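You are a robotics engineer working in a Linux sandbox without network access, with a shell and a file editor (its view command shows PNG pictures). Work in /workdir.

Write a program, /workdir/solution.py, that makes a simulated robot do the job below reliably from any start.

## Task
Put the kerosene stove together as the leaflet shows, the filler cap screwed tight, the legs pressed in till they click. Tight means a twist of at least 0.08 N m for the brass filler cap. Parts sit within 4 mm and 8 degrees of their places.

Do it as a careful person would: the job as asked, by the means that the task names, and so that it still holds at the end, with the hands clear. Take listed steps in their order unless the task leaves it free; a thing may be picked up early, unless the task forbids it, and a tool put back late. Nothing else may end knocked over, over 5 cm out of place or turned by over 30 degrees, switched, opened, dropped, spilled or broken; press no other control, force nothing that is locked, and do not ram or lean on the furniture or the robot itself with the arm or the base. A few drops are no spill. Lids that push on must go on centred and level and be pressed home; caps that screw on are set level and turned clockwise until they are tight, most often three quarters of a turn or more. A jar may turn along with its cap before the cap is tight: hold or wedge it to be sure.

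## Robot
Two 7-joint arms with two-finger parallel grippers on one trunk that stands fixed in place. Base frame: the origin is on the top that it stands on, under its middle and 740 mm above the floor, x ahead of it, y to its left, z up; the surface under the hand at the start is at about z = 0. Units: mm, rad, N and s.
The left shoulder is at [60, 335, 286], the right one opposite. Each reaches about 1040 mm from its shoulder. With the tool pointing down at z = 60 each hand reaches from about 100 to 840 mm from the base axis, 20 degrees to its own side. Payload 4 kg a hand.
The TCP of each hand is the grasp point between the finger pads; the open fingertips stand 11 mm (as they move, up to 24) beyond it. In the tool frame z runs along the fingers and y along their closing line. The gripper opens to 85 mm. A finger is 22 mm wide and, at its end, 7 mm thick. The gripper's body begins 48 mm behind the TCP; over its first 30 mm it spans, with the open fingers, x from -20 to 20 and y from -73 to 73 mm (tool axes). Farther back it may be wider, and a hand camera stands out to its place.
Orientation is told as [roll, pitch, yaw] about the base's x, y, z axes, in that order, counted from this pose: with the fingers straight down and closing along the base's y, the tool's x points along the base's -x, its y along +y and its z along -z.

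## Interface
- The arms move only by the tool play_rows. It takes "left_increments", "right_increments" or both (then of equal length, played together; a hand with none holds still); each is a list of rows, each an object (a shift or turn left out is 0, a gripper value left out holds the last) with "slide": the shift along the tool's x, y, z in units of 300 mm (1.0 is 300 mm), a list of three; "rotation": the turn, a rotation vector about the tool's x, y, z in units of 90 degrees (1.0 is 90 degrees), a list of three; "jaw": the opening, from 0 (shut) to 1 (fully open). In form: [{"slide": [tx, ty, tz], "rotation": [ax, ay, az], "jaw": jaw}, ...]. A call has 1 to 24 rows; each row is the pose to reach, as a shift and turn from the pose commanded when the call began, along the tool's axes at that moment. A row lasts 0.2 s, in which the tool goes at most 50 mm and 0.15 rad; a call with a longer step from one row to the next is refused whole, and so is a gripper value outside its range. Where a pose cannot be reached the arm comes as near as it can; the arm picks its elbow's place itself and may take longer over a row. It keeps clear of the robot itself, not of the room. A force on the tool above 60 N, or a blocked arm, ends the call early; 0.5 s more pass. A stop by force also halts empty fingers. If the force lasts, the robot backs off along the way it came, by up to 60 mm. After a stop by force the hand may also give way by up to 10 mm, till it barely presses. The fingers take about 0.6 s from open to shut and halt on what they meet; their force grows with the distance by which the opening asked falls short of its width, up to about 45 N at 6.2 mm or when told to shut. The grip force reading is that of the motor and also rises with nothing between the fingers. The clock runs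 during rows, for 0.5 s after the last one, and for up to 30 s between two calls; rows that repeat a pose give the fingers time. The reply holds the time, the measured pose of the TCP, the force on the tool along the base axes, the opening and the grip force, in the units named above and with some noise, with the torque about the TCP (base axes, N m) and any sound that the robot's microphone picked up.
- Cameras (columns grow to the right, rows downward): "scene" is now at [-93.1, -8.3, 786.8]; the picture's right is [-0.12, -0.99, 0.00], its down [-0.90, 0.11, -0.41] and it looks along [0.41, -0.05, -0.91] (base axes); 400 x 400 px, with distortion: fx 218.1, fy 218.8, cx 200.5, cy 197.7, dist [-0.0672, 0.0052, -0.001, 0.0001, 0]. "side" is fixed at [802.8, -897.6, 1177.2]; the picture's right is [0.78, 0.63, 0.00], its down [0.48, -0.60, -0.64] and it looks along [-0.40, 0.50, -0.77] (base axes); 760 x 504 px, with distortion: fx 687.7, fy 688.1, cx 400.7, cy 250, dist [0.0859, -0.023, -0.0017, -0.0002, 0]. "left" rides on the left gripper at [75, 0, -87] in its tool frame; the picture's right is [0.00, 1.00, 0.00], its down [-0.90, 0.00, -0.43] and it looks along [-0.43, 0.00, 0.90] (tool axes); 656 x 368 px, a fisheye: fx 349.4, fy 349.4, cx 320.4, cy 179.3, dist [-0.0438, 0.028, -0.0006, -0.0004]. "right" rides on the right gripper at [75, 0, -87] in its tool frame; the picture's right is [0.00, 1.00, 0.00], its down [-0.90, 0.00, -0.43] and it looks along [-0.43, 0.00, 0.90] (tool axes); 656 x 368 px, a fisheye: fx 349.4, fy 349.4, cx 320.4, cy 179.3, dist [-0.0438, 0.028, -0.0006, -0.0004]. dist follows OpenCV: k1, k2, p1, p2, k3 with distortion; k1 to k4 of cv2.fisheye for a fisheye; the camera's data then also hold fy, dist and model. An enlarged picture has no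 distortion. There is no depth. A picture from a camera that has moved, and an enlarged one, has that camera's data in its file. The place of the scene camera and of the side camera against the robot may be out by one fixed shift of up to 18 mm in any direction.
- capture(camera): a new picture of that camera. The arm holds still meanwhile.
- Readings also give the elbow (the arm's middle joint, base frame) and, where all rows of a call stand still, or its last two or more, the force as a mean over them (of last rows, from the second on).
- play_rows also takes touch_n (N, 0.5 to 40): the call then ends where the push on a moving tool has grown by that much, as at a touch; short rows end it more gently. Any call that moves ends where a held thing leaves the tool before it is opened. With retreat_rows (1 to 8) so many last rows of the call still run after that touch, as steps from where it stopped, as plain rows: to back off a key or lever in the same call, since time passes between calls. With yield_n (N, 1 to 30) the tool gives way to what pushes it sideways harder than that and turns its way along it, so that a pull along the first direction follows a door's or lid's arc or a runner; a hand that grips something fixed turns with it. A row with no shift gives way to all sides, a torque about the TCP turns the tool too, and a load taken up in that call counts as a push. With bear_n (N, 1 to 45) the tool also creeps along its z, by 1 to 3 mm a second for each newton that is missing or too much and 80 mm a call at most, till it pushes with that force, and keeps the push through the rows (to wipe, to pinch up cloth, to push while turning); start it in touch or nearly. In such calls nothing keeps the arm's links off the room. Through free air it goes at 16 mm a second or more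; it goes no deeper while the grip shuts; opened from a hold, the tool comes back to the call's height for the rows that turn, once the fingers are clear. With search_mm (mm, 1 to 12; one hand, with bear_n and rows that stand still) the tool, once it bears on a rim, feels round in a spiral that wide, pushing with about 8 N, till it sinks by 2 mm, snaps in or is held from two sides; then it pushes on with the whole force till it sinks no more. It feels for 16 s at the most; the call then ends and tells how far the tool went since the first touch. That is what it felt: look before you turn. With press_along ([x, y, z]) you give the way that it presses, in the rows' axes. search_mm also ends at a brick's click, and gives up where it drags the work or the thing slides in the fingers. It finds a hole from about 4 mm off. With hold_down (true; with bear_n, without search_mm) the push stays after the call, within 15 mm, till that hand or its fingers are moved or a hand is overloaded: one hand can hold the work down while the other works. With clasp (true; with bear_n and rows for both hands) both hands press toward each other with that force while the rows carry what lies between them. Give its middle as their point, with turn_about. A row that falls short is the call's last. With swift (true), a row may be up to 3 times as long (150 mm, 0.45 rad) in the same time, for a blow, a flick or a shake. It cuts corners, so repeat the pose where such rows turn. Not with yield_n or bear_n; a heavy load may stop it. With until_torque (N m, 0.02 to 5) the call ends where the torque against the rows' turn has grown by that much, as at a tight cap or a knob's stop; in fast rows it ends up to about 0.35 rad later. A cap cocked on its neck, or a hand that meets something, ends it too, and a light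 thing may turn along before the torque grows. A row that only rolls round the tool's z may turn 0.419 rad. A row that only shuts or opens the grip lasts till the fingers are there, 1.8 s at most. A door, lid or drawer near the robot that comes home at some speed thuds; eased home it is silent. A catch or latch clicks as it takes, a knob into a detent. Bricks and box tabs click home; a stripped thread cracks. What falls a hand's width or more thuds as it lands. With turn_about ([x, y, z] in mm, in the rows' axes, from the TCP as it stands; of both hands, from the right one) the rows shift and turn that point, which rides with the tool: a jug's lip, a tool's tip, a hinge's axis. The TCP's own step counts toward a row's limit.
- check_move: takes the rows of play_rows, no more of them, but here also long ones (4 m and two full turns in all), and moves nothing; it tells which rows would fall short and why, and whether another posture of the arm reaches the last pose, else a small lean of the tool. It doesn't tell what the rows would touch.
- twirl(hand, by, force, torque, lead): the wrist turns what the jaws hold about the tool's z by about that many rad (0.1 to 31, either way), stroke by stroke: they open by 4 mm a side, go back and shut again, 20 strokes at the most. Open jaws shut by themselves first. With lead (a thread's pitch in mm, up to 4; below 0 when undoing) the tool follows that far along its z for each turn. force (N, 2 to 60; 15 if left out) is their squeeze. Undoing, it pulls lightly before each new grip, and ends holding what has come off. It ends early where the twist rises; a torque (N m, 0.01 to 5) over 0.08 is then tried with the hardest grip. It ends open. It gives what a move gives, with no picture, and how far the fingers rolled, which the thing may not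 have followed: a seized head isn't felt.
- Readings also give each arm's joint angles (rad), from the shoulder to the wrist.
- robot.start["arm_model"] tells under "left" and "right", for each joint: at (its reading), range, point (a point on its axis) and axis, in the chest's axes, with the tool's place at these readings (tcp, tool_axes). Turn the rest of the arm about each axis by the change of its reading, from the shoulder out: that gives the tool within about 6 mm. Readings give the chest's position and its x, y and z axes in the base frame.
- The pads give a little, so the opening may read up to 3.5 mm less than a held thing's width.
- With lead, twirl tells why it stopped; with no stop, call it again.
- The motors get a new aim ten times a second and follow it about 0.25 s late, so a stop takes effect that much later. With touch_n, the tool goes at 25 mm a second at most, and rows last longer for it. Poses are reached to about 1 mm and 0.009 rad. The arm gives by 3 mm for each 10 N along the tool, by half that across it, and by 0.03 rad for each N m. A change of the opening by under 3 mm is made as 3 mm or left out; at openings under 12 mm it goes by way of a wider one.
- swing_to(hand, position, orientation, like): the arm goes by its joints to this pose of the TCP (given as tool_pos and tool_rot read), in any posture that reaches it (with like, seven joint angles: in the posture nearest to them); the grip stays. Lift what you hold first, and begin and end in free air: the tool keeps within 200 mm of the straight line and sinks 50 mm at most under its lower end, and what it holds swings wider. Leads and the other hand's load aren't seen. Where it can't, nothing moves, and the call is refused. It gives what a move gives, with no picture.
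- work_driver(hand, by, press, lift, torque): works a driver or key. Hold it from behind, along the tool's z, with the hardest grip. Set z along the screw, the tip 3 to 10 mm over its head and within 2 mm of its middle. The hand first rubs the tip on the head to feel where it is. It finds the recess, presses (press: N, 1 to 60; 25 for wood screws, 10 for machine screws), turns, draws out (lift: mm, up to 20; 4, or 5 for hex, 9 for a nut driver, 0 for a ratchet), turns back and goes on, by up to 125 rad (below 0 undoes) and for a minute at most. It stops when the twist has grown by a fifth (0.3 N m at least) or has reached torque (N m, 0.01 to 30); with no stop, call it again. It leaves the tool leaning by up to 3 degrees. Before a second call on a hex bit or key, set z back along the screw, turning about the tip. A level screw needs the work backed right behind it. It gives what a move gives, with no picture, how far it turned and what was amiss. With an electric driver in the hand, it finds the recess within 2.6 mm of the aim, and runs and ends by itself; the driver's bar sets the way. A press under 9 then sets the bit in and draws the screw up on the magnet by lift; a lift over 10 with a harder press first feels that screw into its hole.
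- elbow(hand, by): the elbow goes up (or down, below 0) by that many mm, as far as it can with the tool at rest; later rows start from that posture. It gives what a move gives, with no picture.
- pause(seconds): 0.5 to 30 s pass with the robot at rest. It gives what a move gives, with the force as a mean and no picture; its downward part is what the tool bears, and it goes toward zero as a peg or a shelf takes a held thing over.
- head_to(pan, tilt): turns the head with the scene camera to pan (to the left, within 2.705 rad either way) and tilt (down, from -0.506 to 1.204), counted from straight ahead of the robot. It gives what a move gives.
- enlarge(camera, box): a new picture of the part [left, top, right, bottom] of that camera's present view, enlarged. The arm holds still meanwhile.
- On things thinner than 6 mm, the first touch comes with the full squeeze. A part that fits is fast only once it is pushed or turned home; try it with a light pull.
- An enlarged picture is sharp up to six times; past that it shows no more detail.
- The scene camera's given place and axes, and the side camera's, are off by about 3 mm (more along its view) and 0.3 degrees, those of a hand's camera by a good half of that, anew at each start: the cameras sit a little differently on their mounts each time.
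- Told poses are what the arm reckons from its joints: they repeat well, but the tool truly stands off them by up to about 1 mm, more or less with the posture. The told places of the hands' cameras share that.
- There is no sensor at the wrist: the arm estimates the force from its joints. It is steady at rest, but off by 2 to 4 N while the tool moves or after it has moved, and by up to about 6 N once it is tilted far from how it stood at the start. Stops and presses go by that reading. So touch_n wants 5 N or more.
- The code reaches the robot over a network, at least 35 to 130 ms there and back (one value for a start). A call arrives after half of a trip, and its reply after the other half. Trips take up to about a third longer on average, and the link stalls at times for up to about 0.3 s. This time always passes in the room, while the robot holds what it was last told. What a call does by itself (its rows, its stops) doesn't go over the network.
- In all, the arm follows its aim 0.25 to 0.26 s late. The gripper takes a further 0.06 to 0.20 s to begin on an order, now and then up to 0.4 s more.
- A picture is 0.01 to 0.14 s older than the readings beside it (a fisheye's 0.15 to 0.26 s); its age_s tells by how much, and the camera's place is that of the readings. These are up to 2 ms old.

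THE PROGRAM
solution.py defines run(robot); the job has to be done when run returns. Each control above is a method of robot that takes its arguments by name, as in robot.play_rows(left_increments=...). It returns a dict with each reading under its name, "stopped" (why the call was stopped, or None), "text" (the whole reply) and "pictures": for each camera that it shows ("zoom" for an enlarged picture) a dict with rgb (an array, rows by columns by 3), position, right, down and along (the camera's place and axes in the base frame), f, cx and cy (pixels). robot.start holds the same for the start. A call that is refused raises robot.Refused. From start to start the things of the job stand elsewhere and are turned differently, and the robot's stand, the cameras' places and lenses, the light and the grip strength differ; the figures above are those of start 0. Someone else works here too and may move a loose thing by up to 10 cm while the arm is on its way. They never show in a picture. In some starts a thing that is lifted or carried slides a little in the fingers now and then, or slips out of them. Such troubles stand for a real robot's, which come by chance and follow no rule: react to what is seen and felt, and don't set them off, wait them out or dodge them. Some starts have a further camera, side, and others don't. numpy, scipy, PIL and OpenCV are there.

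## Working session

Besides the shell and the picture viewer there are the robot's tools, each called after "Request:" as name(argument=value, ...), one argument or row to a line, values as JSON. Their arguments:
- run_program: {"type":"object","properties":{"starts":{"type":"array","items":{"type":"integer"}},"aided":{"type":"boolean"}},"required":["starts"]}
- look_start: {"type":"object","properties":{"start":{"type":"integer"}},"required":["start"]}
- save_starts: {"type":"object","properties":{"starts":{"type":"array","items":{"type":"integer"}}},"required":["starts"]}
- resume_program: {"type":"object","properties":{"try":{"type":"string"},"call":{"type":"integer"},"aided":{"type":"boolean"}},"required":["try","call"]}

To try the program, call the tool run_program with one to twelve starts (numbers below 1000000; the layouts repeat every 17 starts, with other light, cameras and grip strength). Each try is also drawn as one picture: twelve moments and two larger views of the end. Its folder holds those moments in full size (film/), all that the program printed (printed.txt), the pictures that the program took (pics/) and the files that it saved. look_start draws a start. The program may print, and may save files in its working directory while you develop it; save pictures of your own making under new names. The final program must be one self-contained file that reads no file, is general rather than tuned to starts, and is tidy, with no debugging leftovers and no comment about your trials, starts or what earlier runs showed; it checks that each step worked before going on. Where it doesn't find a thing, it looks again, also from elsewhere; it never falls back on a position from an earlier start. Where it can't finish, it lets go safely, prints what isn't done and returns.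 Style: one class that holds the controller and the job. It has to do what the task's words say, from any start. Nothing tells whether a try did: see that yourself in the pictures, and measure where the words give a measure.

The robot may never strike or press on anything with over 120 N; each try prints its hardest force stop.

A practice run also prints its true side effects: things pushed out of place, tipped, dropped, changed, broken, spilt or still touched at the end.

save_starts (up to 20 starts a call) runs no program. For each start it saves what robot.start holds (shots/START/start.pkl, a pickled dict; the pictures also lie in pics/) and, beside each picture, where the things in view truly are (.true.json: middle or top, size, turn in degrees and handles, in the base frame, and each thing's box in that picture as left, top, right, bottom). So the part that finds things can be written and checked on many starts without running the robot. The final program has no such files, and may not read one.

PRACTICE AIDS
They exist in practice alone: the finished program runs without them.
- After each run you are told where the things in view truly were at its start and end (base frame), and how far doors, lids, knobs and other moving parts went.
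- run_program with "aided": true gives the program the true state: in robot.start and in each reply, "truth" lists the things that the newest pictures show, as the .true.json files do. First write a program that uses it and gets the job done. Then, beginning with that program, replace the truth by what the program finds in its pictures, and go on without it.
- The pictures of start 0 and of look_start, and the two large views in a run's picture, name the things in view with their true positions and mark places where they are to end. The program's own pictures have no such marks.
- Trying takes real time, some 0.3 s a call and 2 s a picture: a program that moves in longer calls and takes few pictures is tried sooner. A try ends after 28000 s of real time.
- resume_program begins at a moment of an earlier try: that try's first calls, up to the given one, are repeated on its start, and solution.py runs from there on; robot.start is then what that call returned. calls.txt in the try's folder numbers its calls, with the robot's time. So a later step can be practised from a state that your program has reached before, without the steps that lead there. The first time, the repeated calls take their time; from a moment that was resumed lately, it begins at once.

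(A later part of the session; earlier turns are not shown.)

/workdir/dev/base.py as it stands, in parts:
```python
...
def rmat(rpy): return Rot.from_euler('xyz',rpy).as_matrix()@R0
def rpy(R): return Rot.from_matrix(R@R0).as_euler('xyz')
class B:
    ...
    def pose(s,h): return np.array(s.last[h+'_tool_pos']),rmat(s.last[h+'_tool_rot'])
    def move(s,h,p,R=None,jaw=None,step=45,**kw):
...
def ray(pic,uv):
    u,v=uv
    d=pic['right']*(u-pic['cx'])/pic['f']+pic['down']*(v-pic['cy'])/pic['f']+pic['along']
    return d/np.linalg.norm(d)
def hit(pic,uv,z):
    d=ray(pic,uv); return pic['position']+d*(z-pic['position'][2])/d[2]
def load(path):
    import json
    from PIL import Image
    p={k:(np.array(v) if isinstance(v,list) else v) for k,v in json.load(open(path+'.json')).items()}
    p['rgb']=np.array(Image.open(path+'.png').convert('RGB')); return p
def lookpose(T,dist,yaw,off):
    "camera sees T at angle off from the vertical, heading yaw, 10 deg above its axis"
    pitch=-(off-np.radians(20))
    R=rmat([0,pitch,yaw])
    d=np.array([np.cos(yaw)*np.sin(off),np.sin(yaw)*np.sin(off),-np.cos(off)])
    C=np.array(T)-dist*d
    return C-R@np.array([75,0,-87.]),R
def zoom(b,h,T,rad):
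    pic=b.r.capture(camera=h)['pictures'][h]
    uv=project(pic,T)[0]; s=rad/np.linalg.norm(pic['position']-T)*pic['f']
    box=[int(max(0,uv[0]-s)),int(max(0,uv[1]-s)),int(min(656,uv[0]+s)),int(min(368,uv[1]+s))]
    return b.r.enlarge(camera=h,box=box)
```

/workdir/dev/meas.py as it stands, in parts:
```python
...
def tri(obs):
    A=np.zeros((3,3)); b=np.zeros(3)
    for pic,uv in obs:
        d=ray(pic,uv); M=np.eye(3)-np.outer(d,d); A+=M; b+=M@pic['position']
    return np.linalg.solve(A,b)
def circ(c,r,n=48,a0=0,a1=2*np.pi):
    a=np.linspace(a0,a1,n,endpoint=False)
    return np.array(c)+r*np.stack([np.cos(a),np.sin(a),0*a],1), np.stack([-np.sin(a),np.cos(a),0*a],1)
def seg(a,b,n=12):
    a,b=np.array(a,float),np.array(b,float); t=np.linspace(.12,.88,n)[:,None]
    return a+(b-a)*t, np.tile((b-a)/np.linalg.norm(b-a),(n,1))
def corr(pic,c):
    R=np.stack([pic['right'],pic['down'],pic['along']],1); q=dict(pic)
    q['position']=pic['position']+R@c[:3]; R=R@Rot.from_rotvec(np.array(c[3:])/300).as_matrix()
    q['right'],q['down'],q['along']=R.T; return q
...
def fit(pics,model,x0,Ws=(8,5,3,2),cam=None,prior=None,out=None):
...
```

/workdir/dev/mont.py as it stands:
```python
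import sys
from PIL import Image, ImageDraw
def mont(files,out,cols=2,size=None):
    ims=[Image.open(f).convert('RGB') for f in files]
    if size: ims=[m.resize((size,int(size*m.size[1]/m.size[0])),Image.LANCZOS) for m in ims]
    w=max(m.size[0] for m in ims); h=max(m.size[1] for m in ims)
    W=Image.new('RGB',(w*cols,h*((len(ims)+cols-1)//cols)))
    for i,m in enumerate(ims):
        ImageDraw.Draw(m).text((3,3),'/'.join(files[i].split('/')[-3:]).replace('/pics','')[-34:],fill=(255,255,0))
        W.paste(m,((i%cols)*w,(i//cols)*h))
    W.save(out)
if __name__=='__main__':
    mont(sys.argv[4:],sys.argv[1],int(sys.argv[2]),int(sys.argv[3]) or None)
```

View /workdir/pics/m1.png

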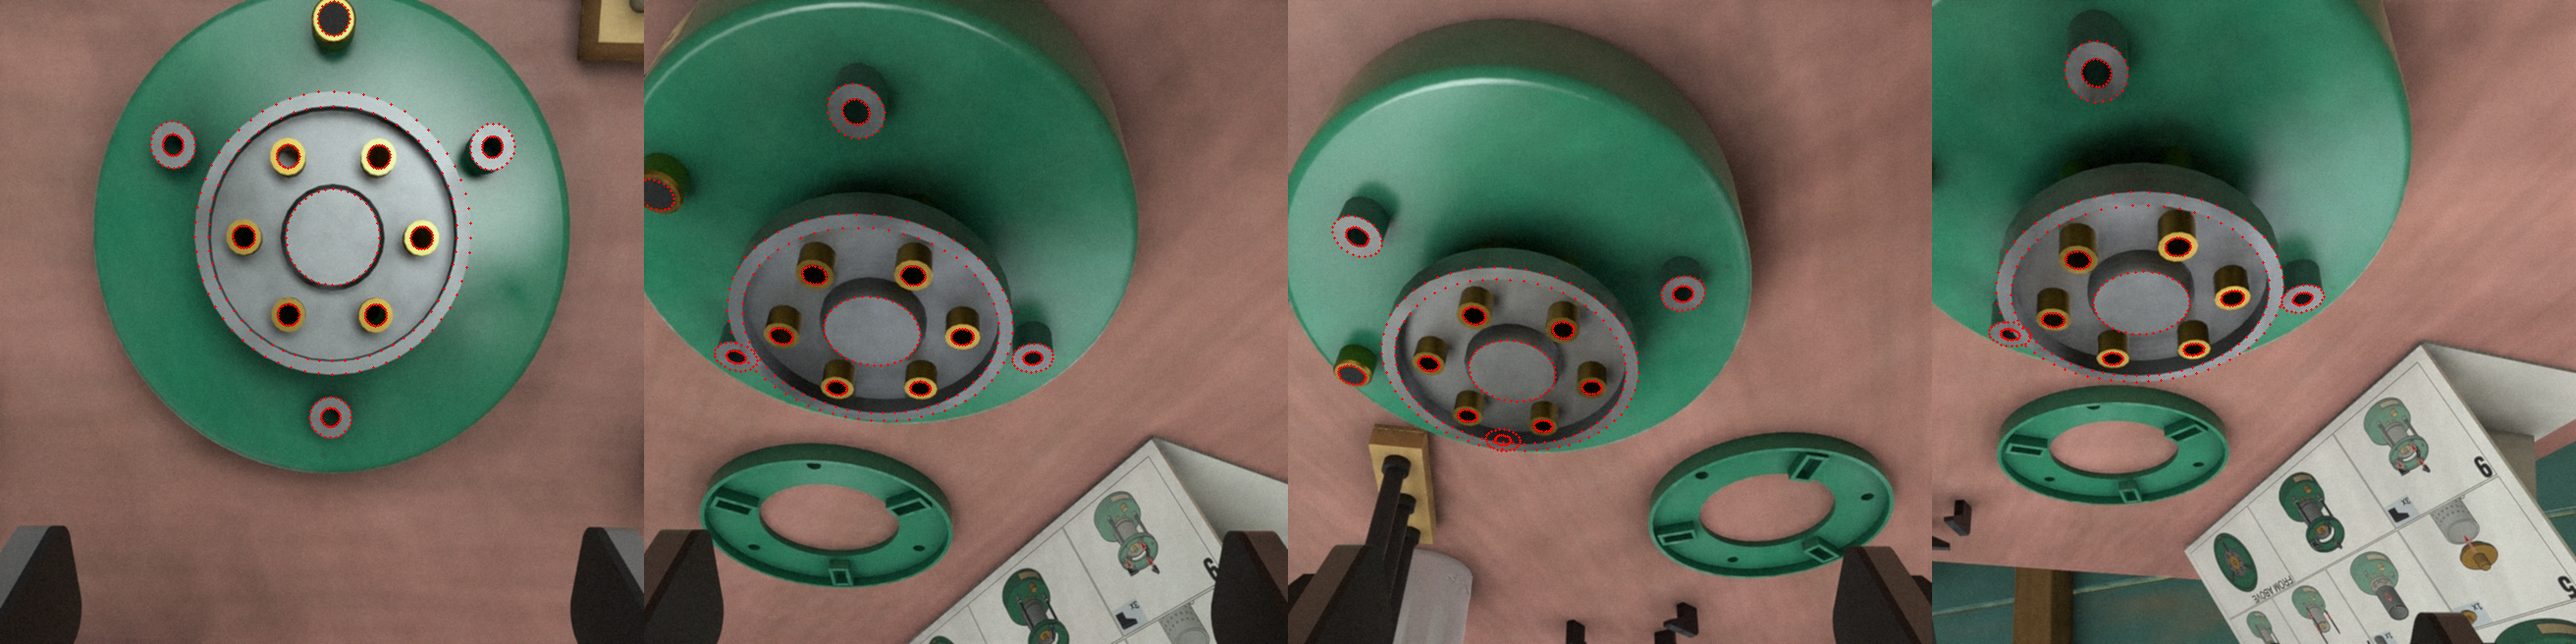

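```bash
cd /workdir/dev; cat > k0.py <<'EOF'
from base import *
np.set_printoptions(precision=2,suppress=True)
for s in (0,5):
  d=pickle.load(open(f'/workdir/shots/{s}/start.pkl','rb'))
  for h in ('left','right'):
    m=d['arm_model'][h]; P=np.array(m['point']+[m['tcp']]); A=np.array(m['axis']); T=np.array(m['tool_axes']).T
    for i in range(6,-1,-1):
        R=Rot.from_rotvec(-A[i]*m['at'][i]).as_matrix()
        P[i+1:]=(P[i+1:]-P[i])@R.T+P[i]; A[i+1:]=A[i+1:]@R.T; T=R@T
    print(h,P.tolist() and P.round(1).tolist(),A.round(2).tolist(),T.round(2).tolist())
EOF
python3 k0.py
cat > m2.py <<'EOF'
from meas import *
L=lambda i:load('/workdir/runs/005_start0/pics/%03d_zoom'%i)
P=[L(28),L(33)]
def model(x,i):
    cs=[]; c=np.array([x['x'],x['y'],0]); 
    pol=lambda r,a,z,t=0: c+Rot.from_euler('z',a+x['a'],degrees=True).apply([r,t,z])
    for k in range(3):
        cs+=[circ(pol(x['hr'],120*k,x['fz']),x['hi'],24)]
        for (r0,r1,w) in ((x['p0'],x['p1'],x['pw']),(x['q0'],x['q1'],x['qw'])):
            q=[pol(r,60+120*k,x['pz'],t) for r,t in ((r0,-w),(r1,-w),(r1,w),(r0,w))]
            cs+=[seg(q[j],q[(j+1)%4],8) for j in range(4)]
    cs+=[circ(pol(0,0,x['fz']),x['ri'],60),circ(pol(0,0,x['lz']),x['li'],60),circ(pol(0,0,x['lz']),x['lo'],60)]
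    return cs
print(tri([(P[0],(1813-1312,242)),(P[1],(115,999-656))]),tri([(P[0],(1464-1312,242)),(P[1],(421,1121-656))]),tri([(P[0],(1639-1312,522)),(P[1],(457,827-656))]))
print(tri([(P[0],(1639-1312,242)),(P[1],(115,999-656))]))
for uv in [(1464,242),(1813,242),(1639,522)]: print(hit(P[0],(uv[0]-1312,uv[1]),6))
for uv in [(115,999),(421,1121),(457,827)]: print(hit(P[1],(uv[0],uv[1]-656),6))
x,cam=fit(P,model,dict(x=376,y=-316,a=0,hr=75,fz=5,hi=4.7,p0=57,p1=82,pw=5.2,q0=54,q1=85,qw=8.2,pz=15,ri=52,lz=12,li=88,lo=91),Ws=(5,4,3,3,2,2),out='/workdir/pics/m1.png')
p=L(45)
# side profile of the pot rest
c=np.array([250,-524,0]); n=np.array([np.cos(np.radians(100)),np.sin(np.radians(100)),0]); u=np.array([n[1],-n[0],0])
p=corr(p,cam)
for uv in [(989,205),(977,213),(1167,204),(1177,212),(1191,392),(1157,419),(977,419),(974,319),(770,384),(769,420)]:
    d=ray(p,(uv[0]-656,uv[1])); q=p['position']+d*(((c-4.5*n)-p['position'])@n)/(d@n); print(uv,((q-c)@u).round(1),q[2].round(1))
p=corr(L(40),cam)
print([((hit(p,uv,30)-c)@np.stack([u,n],1)).round(1) for uv in [(112,307),(112,395),(322,307),(503,308),(503,395)]])
EOF
python3 m2.py
```

```text
left [[60.0, 330.0, -128.3], [60.0, 335.4, 0.0], [59.9, 341.7, 210.4], [59.9, 335.3, 420.8], [59.8, 329.0, 629.3], [59.9, 328.9, 735.2], [59.9, 328.7, 902.6], [59.8, 328.8, 1044.7]] [[0.0, 0.0, -1.0], [0.0, 1.0, 0.0], [-0.0, 0.0, 1.0], [0.0, 1.0, -0.0], [-0.0, 0.0, 1.0], [0.0, 1.0, -0.0], [-0.0, 0.0, 1.0]] [[-1.0, -0.0, -0.0], [0.0, -1.0, 0.0], [-0.0, 0.0, 1.0]]
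right [[60.0, -330.0, -128.3], [60.0, -335.3, 0.0], [60.0, -341.7, 210.4], [60.1, -335.3, 420.8], [60.1, -329.0, 629.1], [60.1, -328.8, 735.0], [60.0, -328.7, 902.5], [60.0, -328.8, 1044.5]] [[0.0, 0.0, 1.0], [-0.0, 1.0, 0.0], [-0.0, 0.0, -1.0], [-0.0, 1.0, 0.0], [0.0, 0.0, -1.0], [-0.0, 1.0, 0.0], [-0.0, 0.0, -1.0]] [[-1.0, 0.0, 0.0], [-0.0, -1.0, -0.0], [0.0, -0.0, 1.0]]
left [[60.0, 330.0, -128.3], [60.0, 335.4, 0.0], [60.0, 341.8, 210.4], [60.0, 335.4, 420.8], [60.0, 329.1, 629.2], [60.0, 328.9, 735.1], [60.0, 328.7, 902.5], [60.1, 328.7, 1044.6]] [[0.0, 0.0, -1.0], [-0.0, 1.0, 0.0], [0.0, 0.0, 1.0], [-0.0, 1.0, -0.0], [0.0, -0.0, 1.0], [-0.0, 1.0, 0.0], [-0.0, -0.0, 1.0]] [[-1.0, 0.0, -0.0], [-0.0, -1.0, -0.0], [-0.0, -0.0, 1.0]]
right [[60.0, -330.0, -128.3], [60.1, -335.4, 0.0], [60.0, -341.8, 210.4], [60.0, -335.4, 420.8], [60.0, -329.0, 629.2], [60.0, -328.8, 735.1], [60.0, -328.6, 902.6], [60.0, -328.6, 1044.6]] [[0.0, 0.0, 1.0], [-0.0, 1.0, 0.0], [0.0, -0.0, -1.0], [0.0, 1.0, 0.0], [-0.0, -0.0, -1.0], [-0.0, 1.0, -0.0], [-0.0, -0.0, -1.0]] [[-1.0, -0.0, 0.0], [0.0, -1.0, 0.0], [0.0, 0.0, 1.0]]
[ 393.85543897 -281.15838764    2.33620035] [ 341.78314006 -359.93948769   99.44359973] [ 380.71737149 -359.1089001    58.56941173]
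[ 383.56528271 -335.43446211   48.37236723]
[ 335.25279811 -381.96091615    6.        ]
[ 335.46202887 -251.86240816    6.        ]
[ 447.79097908 -317.0230095     6.        ]
[ 449.630822   -316.59094753    6.        ]
[ 337.22711933 -251.67828705    6.        ]
[ 336.81677537 -381.6572304     6.        ]
{'x': 387.86, 'y': -329.75, 'a': 2.94, 'hr': 62.04, 'fz': 56.04, 'hi': 3.99, 'p0': 49.02, 'p1': 68.47, 'pw': 4.33, 'q0': 46.73, 'q1': 70.82, 'qw': 6.59, 'pz': 63.36, 'ri': 42.93, 'lz': 62.62, 'li': 73.49, 'lo': 75.95} cam [-22.46  21.49   3.94  -0.57  12.4  -10.67] med 0.26
(989, 205) 15.6 30.1
(977, 213) 16.7 31.2
(1167, 204) -2.2 28.9
(1177, 212) -3.1 29.9
(1191, 392) -3.2 52.6
(1157, 419) 0.1 55.9
(977, 419) 16.5 56.7
(974, 319) 16.9 44.8
(770, 384) 35.4 53.5
(769, 420) 35.2 57.7
[array([36.6, 18.7]), array([36.4, 27.4]), array([15.8, 17.8]), array([-2.2, 17.1]), array([-2.7, 25.8])]
```

View /workdir/pics/m1.png

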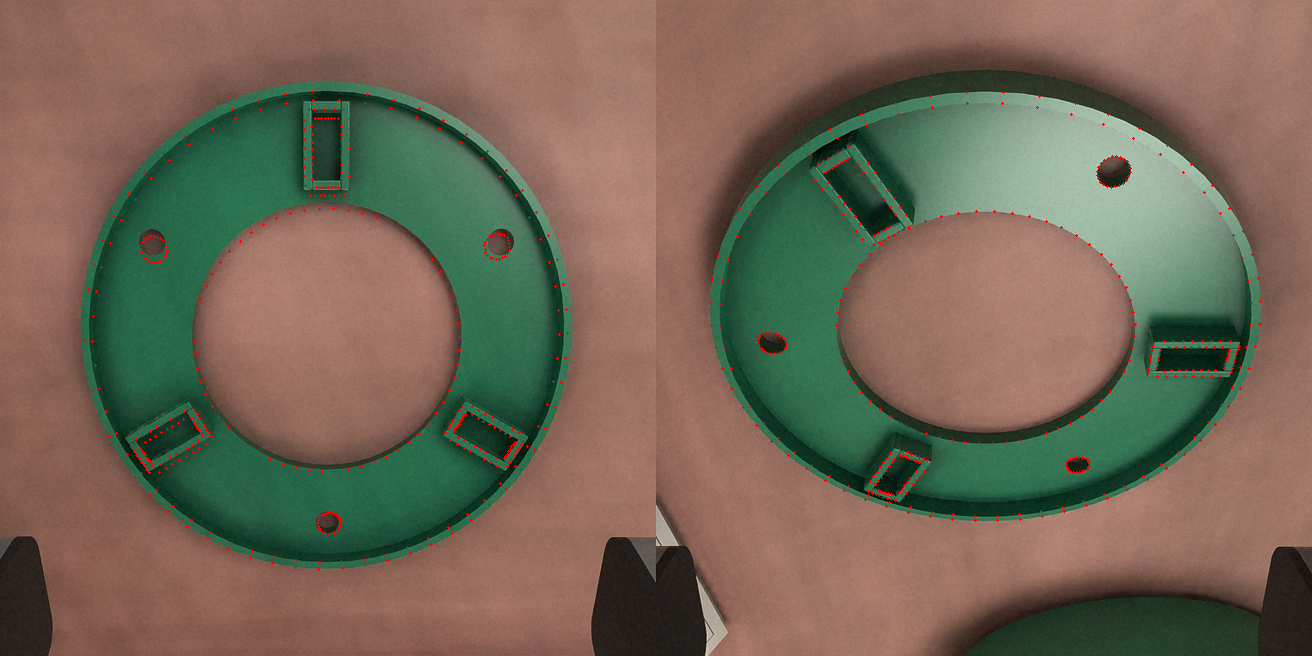

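```bash
cd /workdir/dev; cat > m2.py <<'EOF'
from meas import *
L=lambda i:load('/workdir/runs/005_start0/pics/%03d_zoom'%i)
P=[L(28),L(33)]
def model(x,i):
    cs=[]; c=np.array([x['x']+i*x['dx'],x['y']+i*x['dy'],i*x['dz']]); 
    pol=lambda r,a,z,t=0: c+Rot.from_euler('z',a+x['a'],degrees=True).apply([r,t,z])
    for k in range(3):
        cs+=[circ(pol(75,120*k,x['fz']),x['hi'],24)]
        for (r0,r1,w) in ((x['p0'],x['p1'],x['pw']),(x['q0'],x['q1'],x['qw'])):
            q=[pol(r,60+120*k,x['pz'],t) for r,t in ((r0,-w),(r1,-w),(r1,w),(r0,w))]
            cs+=[seg(q[j],q[(j+1)%4],8) for j in range(4)]
    cs+=[circ(pol(0,0,x['fz']),x['ri'],60),circ(pol(0,0,x['lz']),x['li'],60),circ(pol(0,0,x['lz']),x['lo'],60)]
    return cs
for uv in [(1624,110),(1653,110),(1624,181),(1653,181),(1616,101),(1661,189)]: print(hit(P[0],(uv[0]-1312,uv[1]),15)-[372.8,-316.9,0])
x,cam=fit(P,model,dict(x=372.8,y=-316.9,dx=1.8,dy=.3,dz=0,a=0,fz=6,hi=4.7,p0=55,p1=81,pw=5.2,q0=52,q1=84,qw=8.2,pz=15,ri=52,lz=13,li=89,lo=92),Ws=(3,3,2,2,2),cam=np.zeros(6),out='/workdir/pics/m1.png')
p=L(45)
c=np.array([250,-524,0]); n=np.array([np.cos(np.radians(100)),np.sin(np.radians(100)),0]); u=np.array([n[1],-n[0],0])
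for uv in [(989,205),(977,213),(1167,204),(1177,212),(1191,392),(1157,419),(977,419),(974,319),(770,384),(769,420)]:
    d=ray(p,(uv[0]-656,uv[1])); q=p['position']+d*(((c-4.5*n)-p['position'])@n)/(d@n); print(uv,((q-c)@u).round(1),q[2].round(1))
p=L(40)
print([((hit(p,uv,30)-c)@np.stack([u,n],1)).round(1) for uv in [(112,307),(112,395),(322,307),(503,308),(503,395)]])
p=L(63); c=np.array([128,-197,0]); n=p['along']*[1,1,0]; n/=np.linalg.norm(n); u=np.array([n[1],-n[0],0])
def on(p,uv):
    d=ray(p,uv); q=p['position']+d*((c-p['position'])@n)/(d@n); return ((q-c)@u).round(1),q[2].round(1)
print([on(p,(a-656,b-656)) for a,b in [(945,995),(1024,995),(961,1025),(1008,1025),(972,1059),(997,1059)]])
p=L(68);print([on(p,(a-1312,b-656)) for a,b in [(1588,968),(1680,968),(1592,942),(1677,942),(1601,975),(1668,975)]])
EOF
python3 m2.py
```

```text
[-82.49978833  -5.00311561  15.        ]
[-82.49048632   5.03729693  15.        ]
[-58.97720394  -5.1729198   15.        ]
[-58.96399347   5.10073547  15.        ]
[-85.40790674  -7.74342214  15.        ]
[-56.24064122   7.95018892  15.        ]
{'x': 372.82, 'y': -317.12, 'dx': 1.56, 'dy': 0.58, 'dz': -0.19, 'a': -0.09, 'fz': 6.05, 'hi': 4.83, 'p0': 56.34, 'p1': 82.63, 'pw': 5.16, 'q0': 52.51, 'q1': 82.62, 'qw': 7.97, 'pz': 14.83, 'ri': 51.92, 'lz': 13.96, 'li': 88.93, 'lo': 91.96} cam [ 0. -0.  0. -0.  0.  0.] med 0.24
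(989, 205) -0.4 -0.6
(977, 213) 0.9 0.6
(1167, 204) -20.1 -0.8
(1177, 212) -21.1 0.4
(1191, 392) -21.0 25.6
(1157, 419) -17.4 29.1
(977, 419) 0.8 29.1
(974, 319) 1.2 15.8
(770, 384) 22.1 24.5
(769, 420) 21.9 29.2
[array([21.5, -4.4]), array([21.7,  4.4]), array([ 0.7, -4.4]), array([-17.3,  -4.4]), array([-17.4,   4.3])]
[(np.float64(6.6), np.float64(129.6)), (np.float64(-6.2), np.float64(129.7)), (np.float64(4.0), np.float64(135.4)), (np.float64(-3.5), np.float64(135.4)), (np.float64(2.2), np.float64(141.8)), (np.float64(-1.7), np.float64(141.8))]
[(np.float64(10.6), np.float64(22.4)), (np.float64(-7.2), np.float64(22.4)), (np.float64(9.9), np.float64(15.1)), (np.float64(-6.8), np.float64(15.1)), (np.float64(8.0), np.float64(24.3)), (np.float64(-4.9), np.float64(24.3))]
```

```bash
cd /workdir/dev; cat >> base.py <<'EOF'
def turn(axis,a):
    a=np.asarray(a,float); return Rot.from_rotvec(a.reshape(-1,1)*np.asarray(axis,float)).as_matrix().reshape(a.shape+(3,3))
EX,EY,EZ=np.eye(3)
class Arm:
    def __init__(s,start,h):
        m=start['arm_model'][h]; P=np.array(m['point']+[m['tcp']]); A=np.array(m['axis']); T=np.array(m['tool_axes']).T
        for i in range(6,-1,-1):
            R=turn(A[i],-m['at'][i]); P[i+1:]=(P[i+1:]-P[i])@R.T+P[i]; A[i+1:]=A[i+1:]@R.T; T=R@T
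        s.P=P+start['chest position']; s.A=A.round(); s.T=T.round(); s.sign=s.A.sum(1); s.lim=np.array(m['range'])
    def fk(s,q):
        q=np.atleast_2d(q); R=np.tile(np.eye(3),(len(q),1,1)); pts=[np.tile(s.P[0],(len(q),1))]
        for i in range(7):
            R=R@turn(s.A[i],q[:,i]); pts.append(pts[-1]+R@(s.P[i+1]-s.P[i]))
        return np.stack(pts,1),R@s.T
    def ik(s,p,R):
        sw,f1,f2=[g.ravel() for g in np.meshgrid(np.radians(np.arange(-90,91,10)),[1,-1],[1,-1])]
        a,b,c=s.P[3,2]-s.P[1,2],s.P[5,2]-s.P[3,2],s.P[7,2]-s.P[5,2]
        aim=np.tile(p-c*R[:,2]-s.P[1],(len(sw),1))
        for _ in range(3):
            d=np.linalg.norm(aim,axis=1,keepdims=True); u=aim/d; d=np.clip(d,a-b+1,a+b-.01)
            up=EZ-u*u[:,2:]; up/=np.linalg.norm(up,axis=1,keepdims=True)
            al=(a*a-b*b+d*d)/(2*d); E=al*u+np.sqrt(a*a-al**2)*(np.cos(sw)[:,None]*up+np.sin(sw)[:,None]*np.cross(u,up))
            t1=np.arctan2(f1*E[:,1],f1*E[:,0]); t2=f1*np.arccos(E[:,2]/a); M=turn(EZ,t1)@turn(EY,t2)
            f=np.einsum('nji,nj->ni',M,u*d-E)/b; t3=np.arctan2(f[:,1],f[:,0]); t4=np.arccos(np.clip(f[:,2],-1,1))
            W=(M@turn(EZ,t3)@turn(EY,t4)).transpose(0,2,1)@R@s.T.T
            t5=np.arctan2(f2*W[:,1,2],f2*W[:,0,2]); t6=f2*np.arccos(np.clip(W[:,2,2],-1,1)); t7=np.arctan2(f2*W[:,2,1],-f2*W[:,2,0])
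            q=np.stack([t1,t2,t3,t4,t5,t6,t7],1)*s.sign
            pts,_=s.fk(q); e=p-pts[:,7]; aim=aim+e
        m=np.minimum(q-s.lim[:,0],s.lim[:,1]-q).min(1)
        ok=(np.linalg.norm(e,axis=1)<1.5)&(m>.05)
        return q[ok],sw[ok],m[ok]
    def best(s,p,R,q0):
        q,sw,m=s.ik(np.array(p,float),R)
        if not len(q): return None
        c=sw**2+2*np.maximum(0,.4-m)+.15*np.abs(q-q0).sum(1)+2*(q[:,5]<0)+2*(q[:,1]<-.2)
        return q[c.argmin()]
def swing(b,h,p,R):
    q=b.arm[h].best(p,R,np.array(b.last[h+'_joint angles']))
    if q is None: print('no ik'); return False
    t=b.last['clock']
    try: b.last=b.r.swing_to(hand=h,position=[float(x) for x in p],orientation=[float(x) for x in rpy(R)],like=[float(x) for x in q])
    except b.r.Refused as e: print('refused',e); return False
    b.cmd[h]=(np.array(p,float),R); pp,RR=b.pose(h)
    print('swing %.1fs'%(b.last['clock']-t),q.round(2),(np.array(b.last[h+'_joint angles'])-q).round(2),(pp-p).round(1),Rot.from_matrix(RR@R.T).as_rotvec().round(3),b.last['stopped'])
    return True
EOF
cd ..; cat dev/base.py > solution.py; cat >> solution.py <<'EOF'
def run(robot):
    b=B(robot); b.arm={h:Arm(robot.start,h) for h in('left','right')}
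    def view(h,T,dist,yaw,off,rad,name):
        T=np.array(T,float)
        p,R=lookpose(T,dist,np.radians(yaw),np.radians(off))
        if swing(b,h,p,R):
            o=zoom(b,h,T,rad); print(name,o['text'])
            return o
    b.move('right',[400,-437,400])
    b.move('left',[500,200,400])
    view('left',[275,365,9],230,-170,40,34,'cap')
    print(b.last['text'])
    view('left',[275,365,9],230,-170,5,34,'cap')
    view('left',[0,0,200],560,-140,80,250,'post')
    view('left',[0,0,30],450,-150,45,130,'post')
    o=view('left',[291,-42,60],280,-90,30,130,'tank'); print(o['truth'])
    swing(b,'left',[420,150,330],rmat([0,0,0]))
    view('right',[420,150,420],400,90,90,130,'grip')
    swing(b,'left',[420,150,330],rmat([0,0,-np.pi/2]))
    zoom(b,'right',np.array([420,150,420]),130)
    b.move('left',[420,150,330],jaw=0.1); b.move('left',[420,150,330],jaw=0.1); b.move('left',[420,150,330],jaw=0.1)
    print(b.last['text'])
    zoom(b,'right',np.array([420,150,420]),130)
    swing(b,'left',[420,150,330],rmat([0,0,-np.pi/2+.01]))
    b.move('left',[420,150,330],rmat([0,0,-np.pi/2]),jaw=0.4); b.move('left',[420,150,330],jaw=0.4)
    zoom(b,'right',np.array([420,150,370]),80)
    print(robot.check_move(right_increments=[{'slide':[0,1,0]},{'slide':[1,1,-1]},{'slide':[1,1,-2]}]))
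EOF
```

```text
(no output)
```

Request:
run_program(
  starts=[0],
  aided=true,
)

```text
start 0: the program ran to its end; ended at 64 s after 32 calls; force stops 0; side effects: none; picture: runs/006_start0/film.png
truly, at the start (base frame, mm): stiff wick middle [148.0, 173.0, 33.0], turned -91.0 degrees; stiff wick middle [188.0, 172.0, 33.0], turned -91.0 degrees; stiff wick middle [188.0, 132.0, 33.0], turned -91.0 degrees; stiff wick middle [187.0, 92.0, 33.0], turned -91.0 degrees; narrow flame tube middle [399.0, 149.0, 40.0], turned -95.0 degrees; brass flame spreader middle [428.0, 350.0, 13.0], turned 141.0 degrees; wide flame tube middle [505.0, 225.0, 44.0], turned 105.0 degrees; stove top ring middle [374.0, -316.0, 8.0], turned -90.0 degrees; iron pot rest middle [271.0, -462.0, 15.0], turned -62.0 degrees; iron pot rest middle [159.0, -487.0, 15.0], turned 105.0 degrees; iron pot rest middle [250.0, -524.0, 15.0], turned -170.0 degrees; brass filler cap middle [275.0, 365.0, 9.0], turned -80.0 degrees; stove leg middle [148.0, -157.0, 74.0], turned -117.0 degrees; stove leg middle [128.0, -197.0, 74.0], turned -117.0 degrees; stove leg middle [107.0, -238.0, 74.0], turned -117.0 degrees; leaflet middle [618.0, -320.0, 133.0], turned -87.0 degrees
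truly, at the end (base frame, mm): stiff wick middle [148.0, 173.0, 33.0], turned -91.0 degrees; stiff wick middle [188.0, 172.0, 33.0], turned -91.0 degrees; stiff wick middle [148.0, 133.0, 33.0], turned -91.0 degrees; stiff wick middle [188.0, 132.0, 33.0], turned -91.0 degrees; stiff wick middle [147.0, 93.0, 33.0], turned -91.0 degrees; stiff wick middle [187.0, 92.0, 33.0], turned -91.0 degrees; narrow flame tube middle [399.0, 149.0, 40.0], turned -95.0 degrees; brass flame spreader middle [428.0, 350.0, 13.0], turned 141.0 degrees; wide flame tube middle [505.0, 225.0, 44.0], turned 105.0 degrees; stove top ring middle [374.0, -316.0, 8.0], turned -90.0 degrees; iron pot rest middle [271.0, -462.0, 15.0], turned -62.0 degrees; iron pot rest middle [159.0, -487.0, 15.0], turned 105.0 degrees; iron pot rest middle [250.0, -524.0, 15.0], turned -170.0 degrees; brass filler cap middle [275.0, 365.0, 9.0], turned -80.0 degrees; stove leg middle [148.0, -157.0, 74.0], turned -117.0 degrees; stove leg middle [128.0, -197.0, 74.0], turned -117.0 degrees
t's body; short by 194.0 mm and 0.0 rad; no clear posture reaches the last pose from here)", 'right hand would fall short': "row 2, 3 (row 2: the arm would meet the robot's body; short by 194.0 mm and 0.0 rad; no clear posture reaches the last pose from here)", 'truth': [{'name': 'stiff wick', 'centre': [148.0, 173.0, 33.0], 'size': [8.0, 8.0, 58.0], 'yaw': -91.0, 'tilt': 0, 'foot_top_z': [4.0, 62.0]}, {'name': 'stiff wick', 'centre': [188.0, 172.0, 33.0], 'size': [8.0, 8.0, 58.0], 'yaw': -91.0, 'tilt': 0, 'foot_top_z': [4.0, 62.0]}, {'name': 'stiff wick', 'centre': [148.0, 133.0, 33.0], 'size': [8.0, 8.0, 58.0], 'yaw': -91.0, 'tilt': 0, 'foot_top_z': [4.0, 62.0]}, {'name': 'stiff wick', 'centre': [188.0, 132.0, 33.0], 'size':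 [8.0, 8.0, 58.0], 'yaw': -91.0, 'tilt': 0, 'foot_top_z': [4.0, 62.0]}, {'name': 'stiff wick', 'centre': [147.0, 93.0, 33.0], 'size': [8.0, 8.0, 58.0], 'yaw': -91.0, 'tilt': 0, 'foot_top_z': [4.0, 62.0]}, {'name': 'stiff wick', 'centre': [187.0, 92.0, 33.0], 'size': [8.0, 8.0, 58.0], 'yaw': -91.0, 'tilt': 0, 'foot_top_z': [4.0, 62.0]}, {'name': 'narrow flame tube', 'centre': [399.0, 149.0, 40.0], 'size': [48.0, 48.0, 80.0], 'yaw': -95.0, 'tilt': 0, 'foot_top_z': [0.0, 80.0]}, {'name': 'brass flame spreader', 'centre': [428.0, 350.0, 13.0], 'size': [50.0, 50.0, 25.0], 'yaw': 141.0, 'tilt': 0, 'foot_top_z': [0.0, 25.0]}, {'name': 'wide flame tube', 'centre': [505.0, 225.0, 44.0], 'size': [94.0, 94.0, 88.0], 'yaw': 105.0, 'tilt': 0, 'foot_top_z': [0.0, 88.0]}, {'name': 'stove top ring', 'centre': [374.0, -316.0, 8.0], 'size': [184.0, 181.0, 15.0], 'yaw': -90.0, 'tilt': 0, 'foot_top_z': [0.0, 15.0]}, {'name': 'iron pot rest', 'centre': [271.0, -462.0, 15.0], 'size': [43.0, 9.0, 30.0], 'yaw': -62.0, 'tilt': 0, 'foot_top_z': [0.0, 30.0]}, {'name': 'iron pot rest', 'centre': [159.0, -487.0, 15.0], 'size': [43.0, 9.0, 30.0], 'yaw': 105.0, 'tilt': 0, 'foot_top_z': [0.0, 30.0]}, {'name': 'iron pot rest', 'centre': [250.0, -524.0, 15.0], 'size': [43.0, 9.0, 30.0], 'yaw': -170.0, 'tilt': 0, 'foot_top_z': [0.0, 30.0]}, {'name': 'brass filler cap', 'centre': [275.0, 365.0, 9.0], 'size': [27.0, 27.0, 18.0], 'yaw': -80.0, 'tilt': 0, 'foot_top_z': [0.0, 18.0]}, {'name': 'stove leg', 'centre': [148.0, -157.0, 74.0], 'size': [18.0, 18.0, 136.0], 'yaw': -117.0, 'tilt': 0, 'foot_top_z': [6.0, 142.0]}, {'name': 'stove leg', 'centre': [128.0, -197.0, 74.0], 'size': [18.0, 18.0, 136.0], 'yaw': -117.0, 'tilt': 0, 'foot_top_z': [6.0, 142.0]}], 'pictures': {}}
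```

```bash
cd /workdir; R=$(ls -d runs/* | tail -1); head -c 3500 $R/printed.txt; ls $R/pics/*zoom.png; python3 dev/mont.py pics/m1.png 3 560 $(ls $R/pics/*zoom.png)
```

```text
swing 8.5s [-0.45  0.47 -0.37  2.03  0.16  1.03 -0.2 ] [ 0.01 -0.    0.01 -0.   -0.01  0.    0.01] [-0.1 -0.1  0.2] [-0.002  0.002  0.003] None
cap 6.12 times; it has an f, cx and cy of its own
clock: 11.3
left_tool_pos: [321.8, 373.2, 129.3]
left_tool_rot: [0.002, -0.351, -2.965]
left_ft_force: [-0.5, -0.8, 0.5]
left_moment: [0.36, -0.15, 0.17]
left_gripper_width: 85.2
left_grasp_force: 0.1
left_joint angles: [-0.44, 0.468, -0.358, 2.03, 0.148, 1.028, -0.187]
left_elbow: [227.2, 414.9, 662.2]
right_tool_pos: [399.9, -437.1, 399.7]
right_tool_rot: [0.0, 0.0, 0.0]
right_ft_force: [0.1, 0.6, 0.4]
right_moment: [-0.08, 0.01, 0.1]
right_gripper_width: 85.2
right_grasp_force: 0.1
right_joint angles: [0.668, 0.152, 1.171, 1.482, -0.14, 1.6, -2.648]
right_elbow: [120.1, -294.1, 700.8]
chest position: [-0.0, 0.0, 285.9]
chest axes: [[1.0, 0.0, 0.0], [0.0, 1.0, 0.0], [0.0, 0.0, 1.0]]
head pan, tilt: [-0.124, 1.145]
no ik
swing 3.5s [-0.44  0.6  -0.29  1.54 -0.36  1.93 -0.55] [-0.01  0.   -0.01 -0.    0.    0.   -0.01] [-0.3  0.2  0.2] [ 0.001  0.003 -0.002] None
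post 1.73 times; it has an f, cx and cy of its own
swing 3.4s [ 0.58 -0.01 -0.    1.99 -0.39  1.38 -0.99] [-0.13  0.   -0.13 -0.    0.   -0.   -0.  ] [ 0.1 -0.1 -0.4] [ 0.001 -0.001 -0.   ] None
post 2.96 times; it has an f, cx and cy of its own
swing 4.8s [ 0.85  0.2   0.    1.91 -0.15  0.9  -2.34] [-0.04  0.   -0.04 -0.    0.01  0.   -0.01] [-0.1  0.3 -0.5] [ 0.002  0.003 -0.003] None
tank 1.64 times; it has an f, cx and cy of its own
[{'name': 'stiff wick', 'centre': [148.0, 173.0, 33.0], 'size': [8.0, 8.0, 58.0], 'yaw': -91.0, 'tilt': 0, 'foot_top_z': [4.0, 62.0]}, {'name': 'stiff wick', 'centre': [188.0, 172.0, 33.0], 'size': [8.0, 8.0, 58.0], 'yaw': -91.0, 'tilt': 0, 'foot_top_z': [4.0, 62.0]}, {'name': 'stiff wick', 'centre': [148.0, 133.0, 33.0], 'size': [8.0, 8.0, 58.0], 'yaw': -91.0, 'tilt': 0, 'foot_top_z': [4.0, 62.0]}, {'name': 'stiff wick', 'centre': [188.0, 132.0, 33.0], 'size': [8.0, 8.0, 58.0], 'yaw': -91.0, 'tilt': 0, 'foot_top_z': [4.0, 62.0]}, {'name': 'stiff wick', 'centre': [147.0, 93.0, 33.0], 'size': [8.0, 8.0, 58.0], 'yaw': -91.0, 'tilt': 0, 'foot_top_z': [4.0, 62.0]}, {'name': 'stiff wick', 'centre': [187.0, 92.0, 33.0], 'size': [8.0, 8.0, 58.0], 'yaw': -91.0, 'tilt': 0, 'foot_top_z': [4.0, 62.0]}, {'name': 'narrow flame tube', 'centre': [399.0, 149.0, 40.0], 'size': [48.0, 48.0, 80.0], 'yaw': -95.0, 'tilt': 0, 'foot_top_z': [0.0, 80.0]}, {'name': 'brass flame spreader', 'centre': [428.0, 350.0, 13.0], 'size': [50.0, 50.0, 25.0], 'yaw': 141.0, 'tilt': 0, 'foot_top_z': [0.0, 25.0]}, {'name': 'wide flame tube', 'centre': [505.0, 225.0, 44.0], 'size': [94.0, 94.0, 88.0], 'yaw': 105.0, 'tilt': 0, 'foot_top_z': [0.0, 88.0]}, {'name': 'stove top ring', 'centre': [374.0, -316.0, 8.0], 'size': [184.0, 181.0, 15.0], 'yaw': -90.0, 'tilt': 0, 'foot_top_z':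 [0.0, 15.0]}, {'name': 'iron pot rest', 'centre': [271.0, -462.0, 15.0], 'size': [43.0, 9.0, 30.0], 'yaw': -62.0, 'tilt': 0, 'foot_top_z': [0.0, 30.0]}, {'name': 'iron pot rest', 'centre': [159.0, -487.0, 15.0], 'size': [43.0, 9.0, 30.0], 'yaw': 105.0, 'tilt': 0, 'foot_top_z': [0.0, 30.0]}, {'name': 'iron pot rest', 'centre': [250.0, -524.0, 15.0], 'size': [43.0, 9.0, 30.0], 'yaw': -170.0, 'tilt': 0, 'foot_top_z': [0.0, 30.0]}, {'name': 'brass filler cap', 'centre': [275.0, 365.0, 9.0], 'size': [27.0, 27.0, 18.0], 'yaw': -80.0, 'tilt': 0, 'foot_top_z': [0.0, 18.0]}, {'name': 'stove leg', 'centre': [148.0, -157.0, 74.0], runs/006_start0/pics/006_zoom.png
runs/006_start0/pics/009_zoom.png
runs/006_start0/pics/013_zoom.png
runs/006_start0/pics/016_zoom.png
runs/006_start0/pics/022_zoom.png
runs/006_start0/pics/026_zoom.png
runs/006_start0/pics/031_zoom.png
runs/006_start0/pics/037_zoom.png
```

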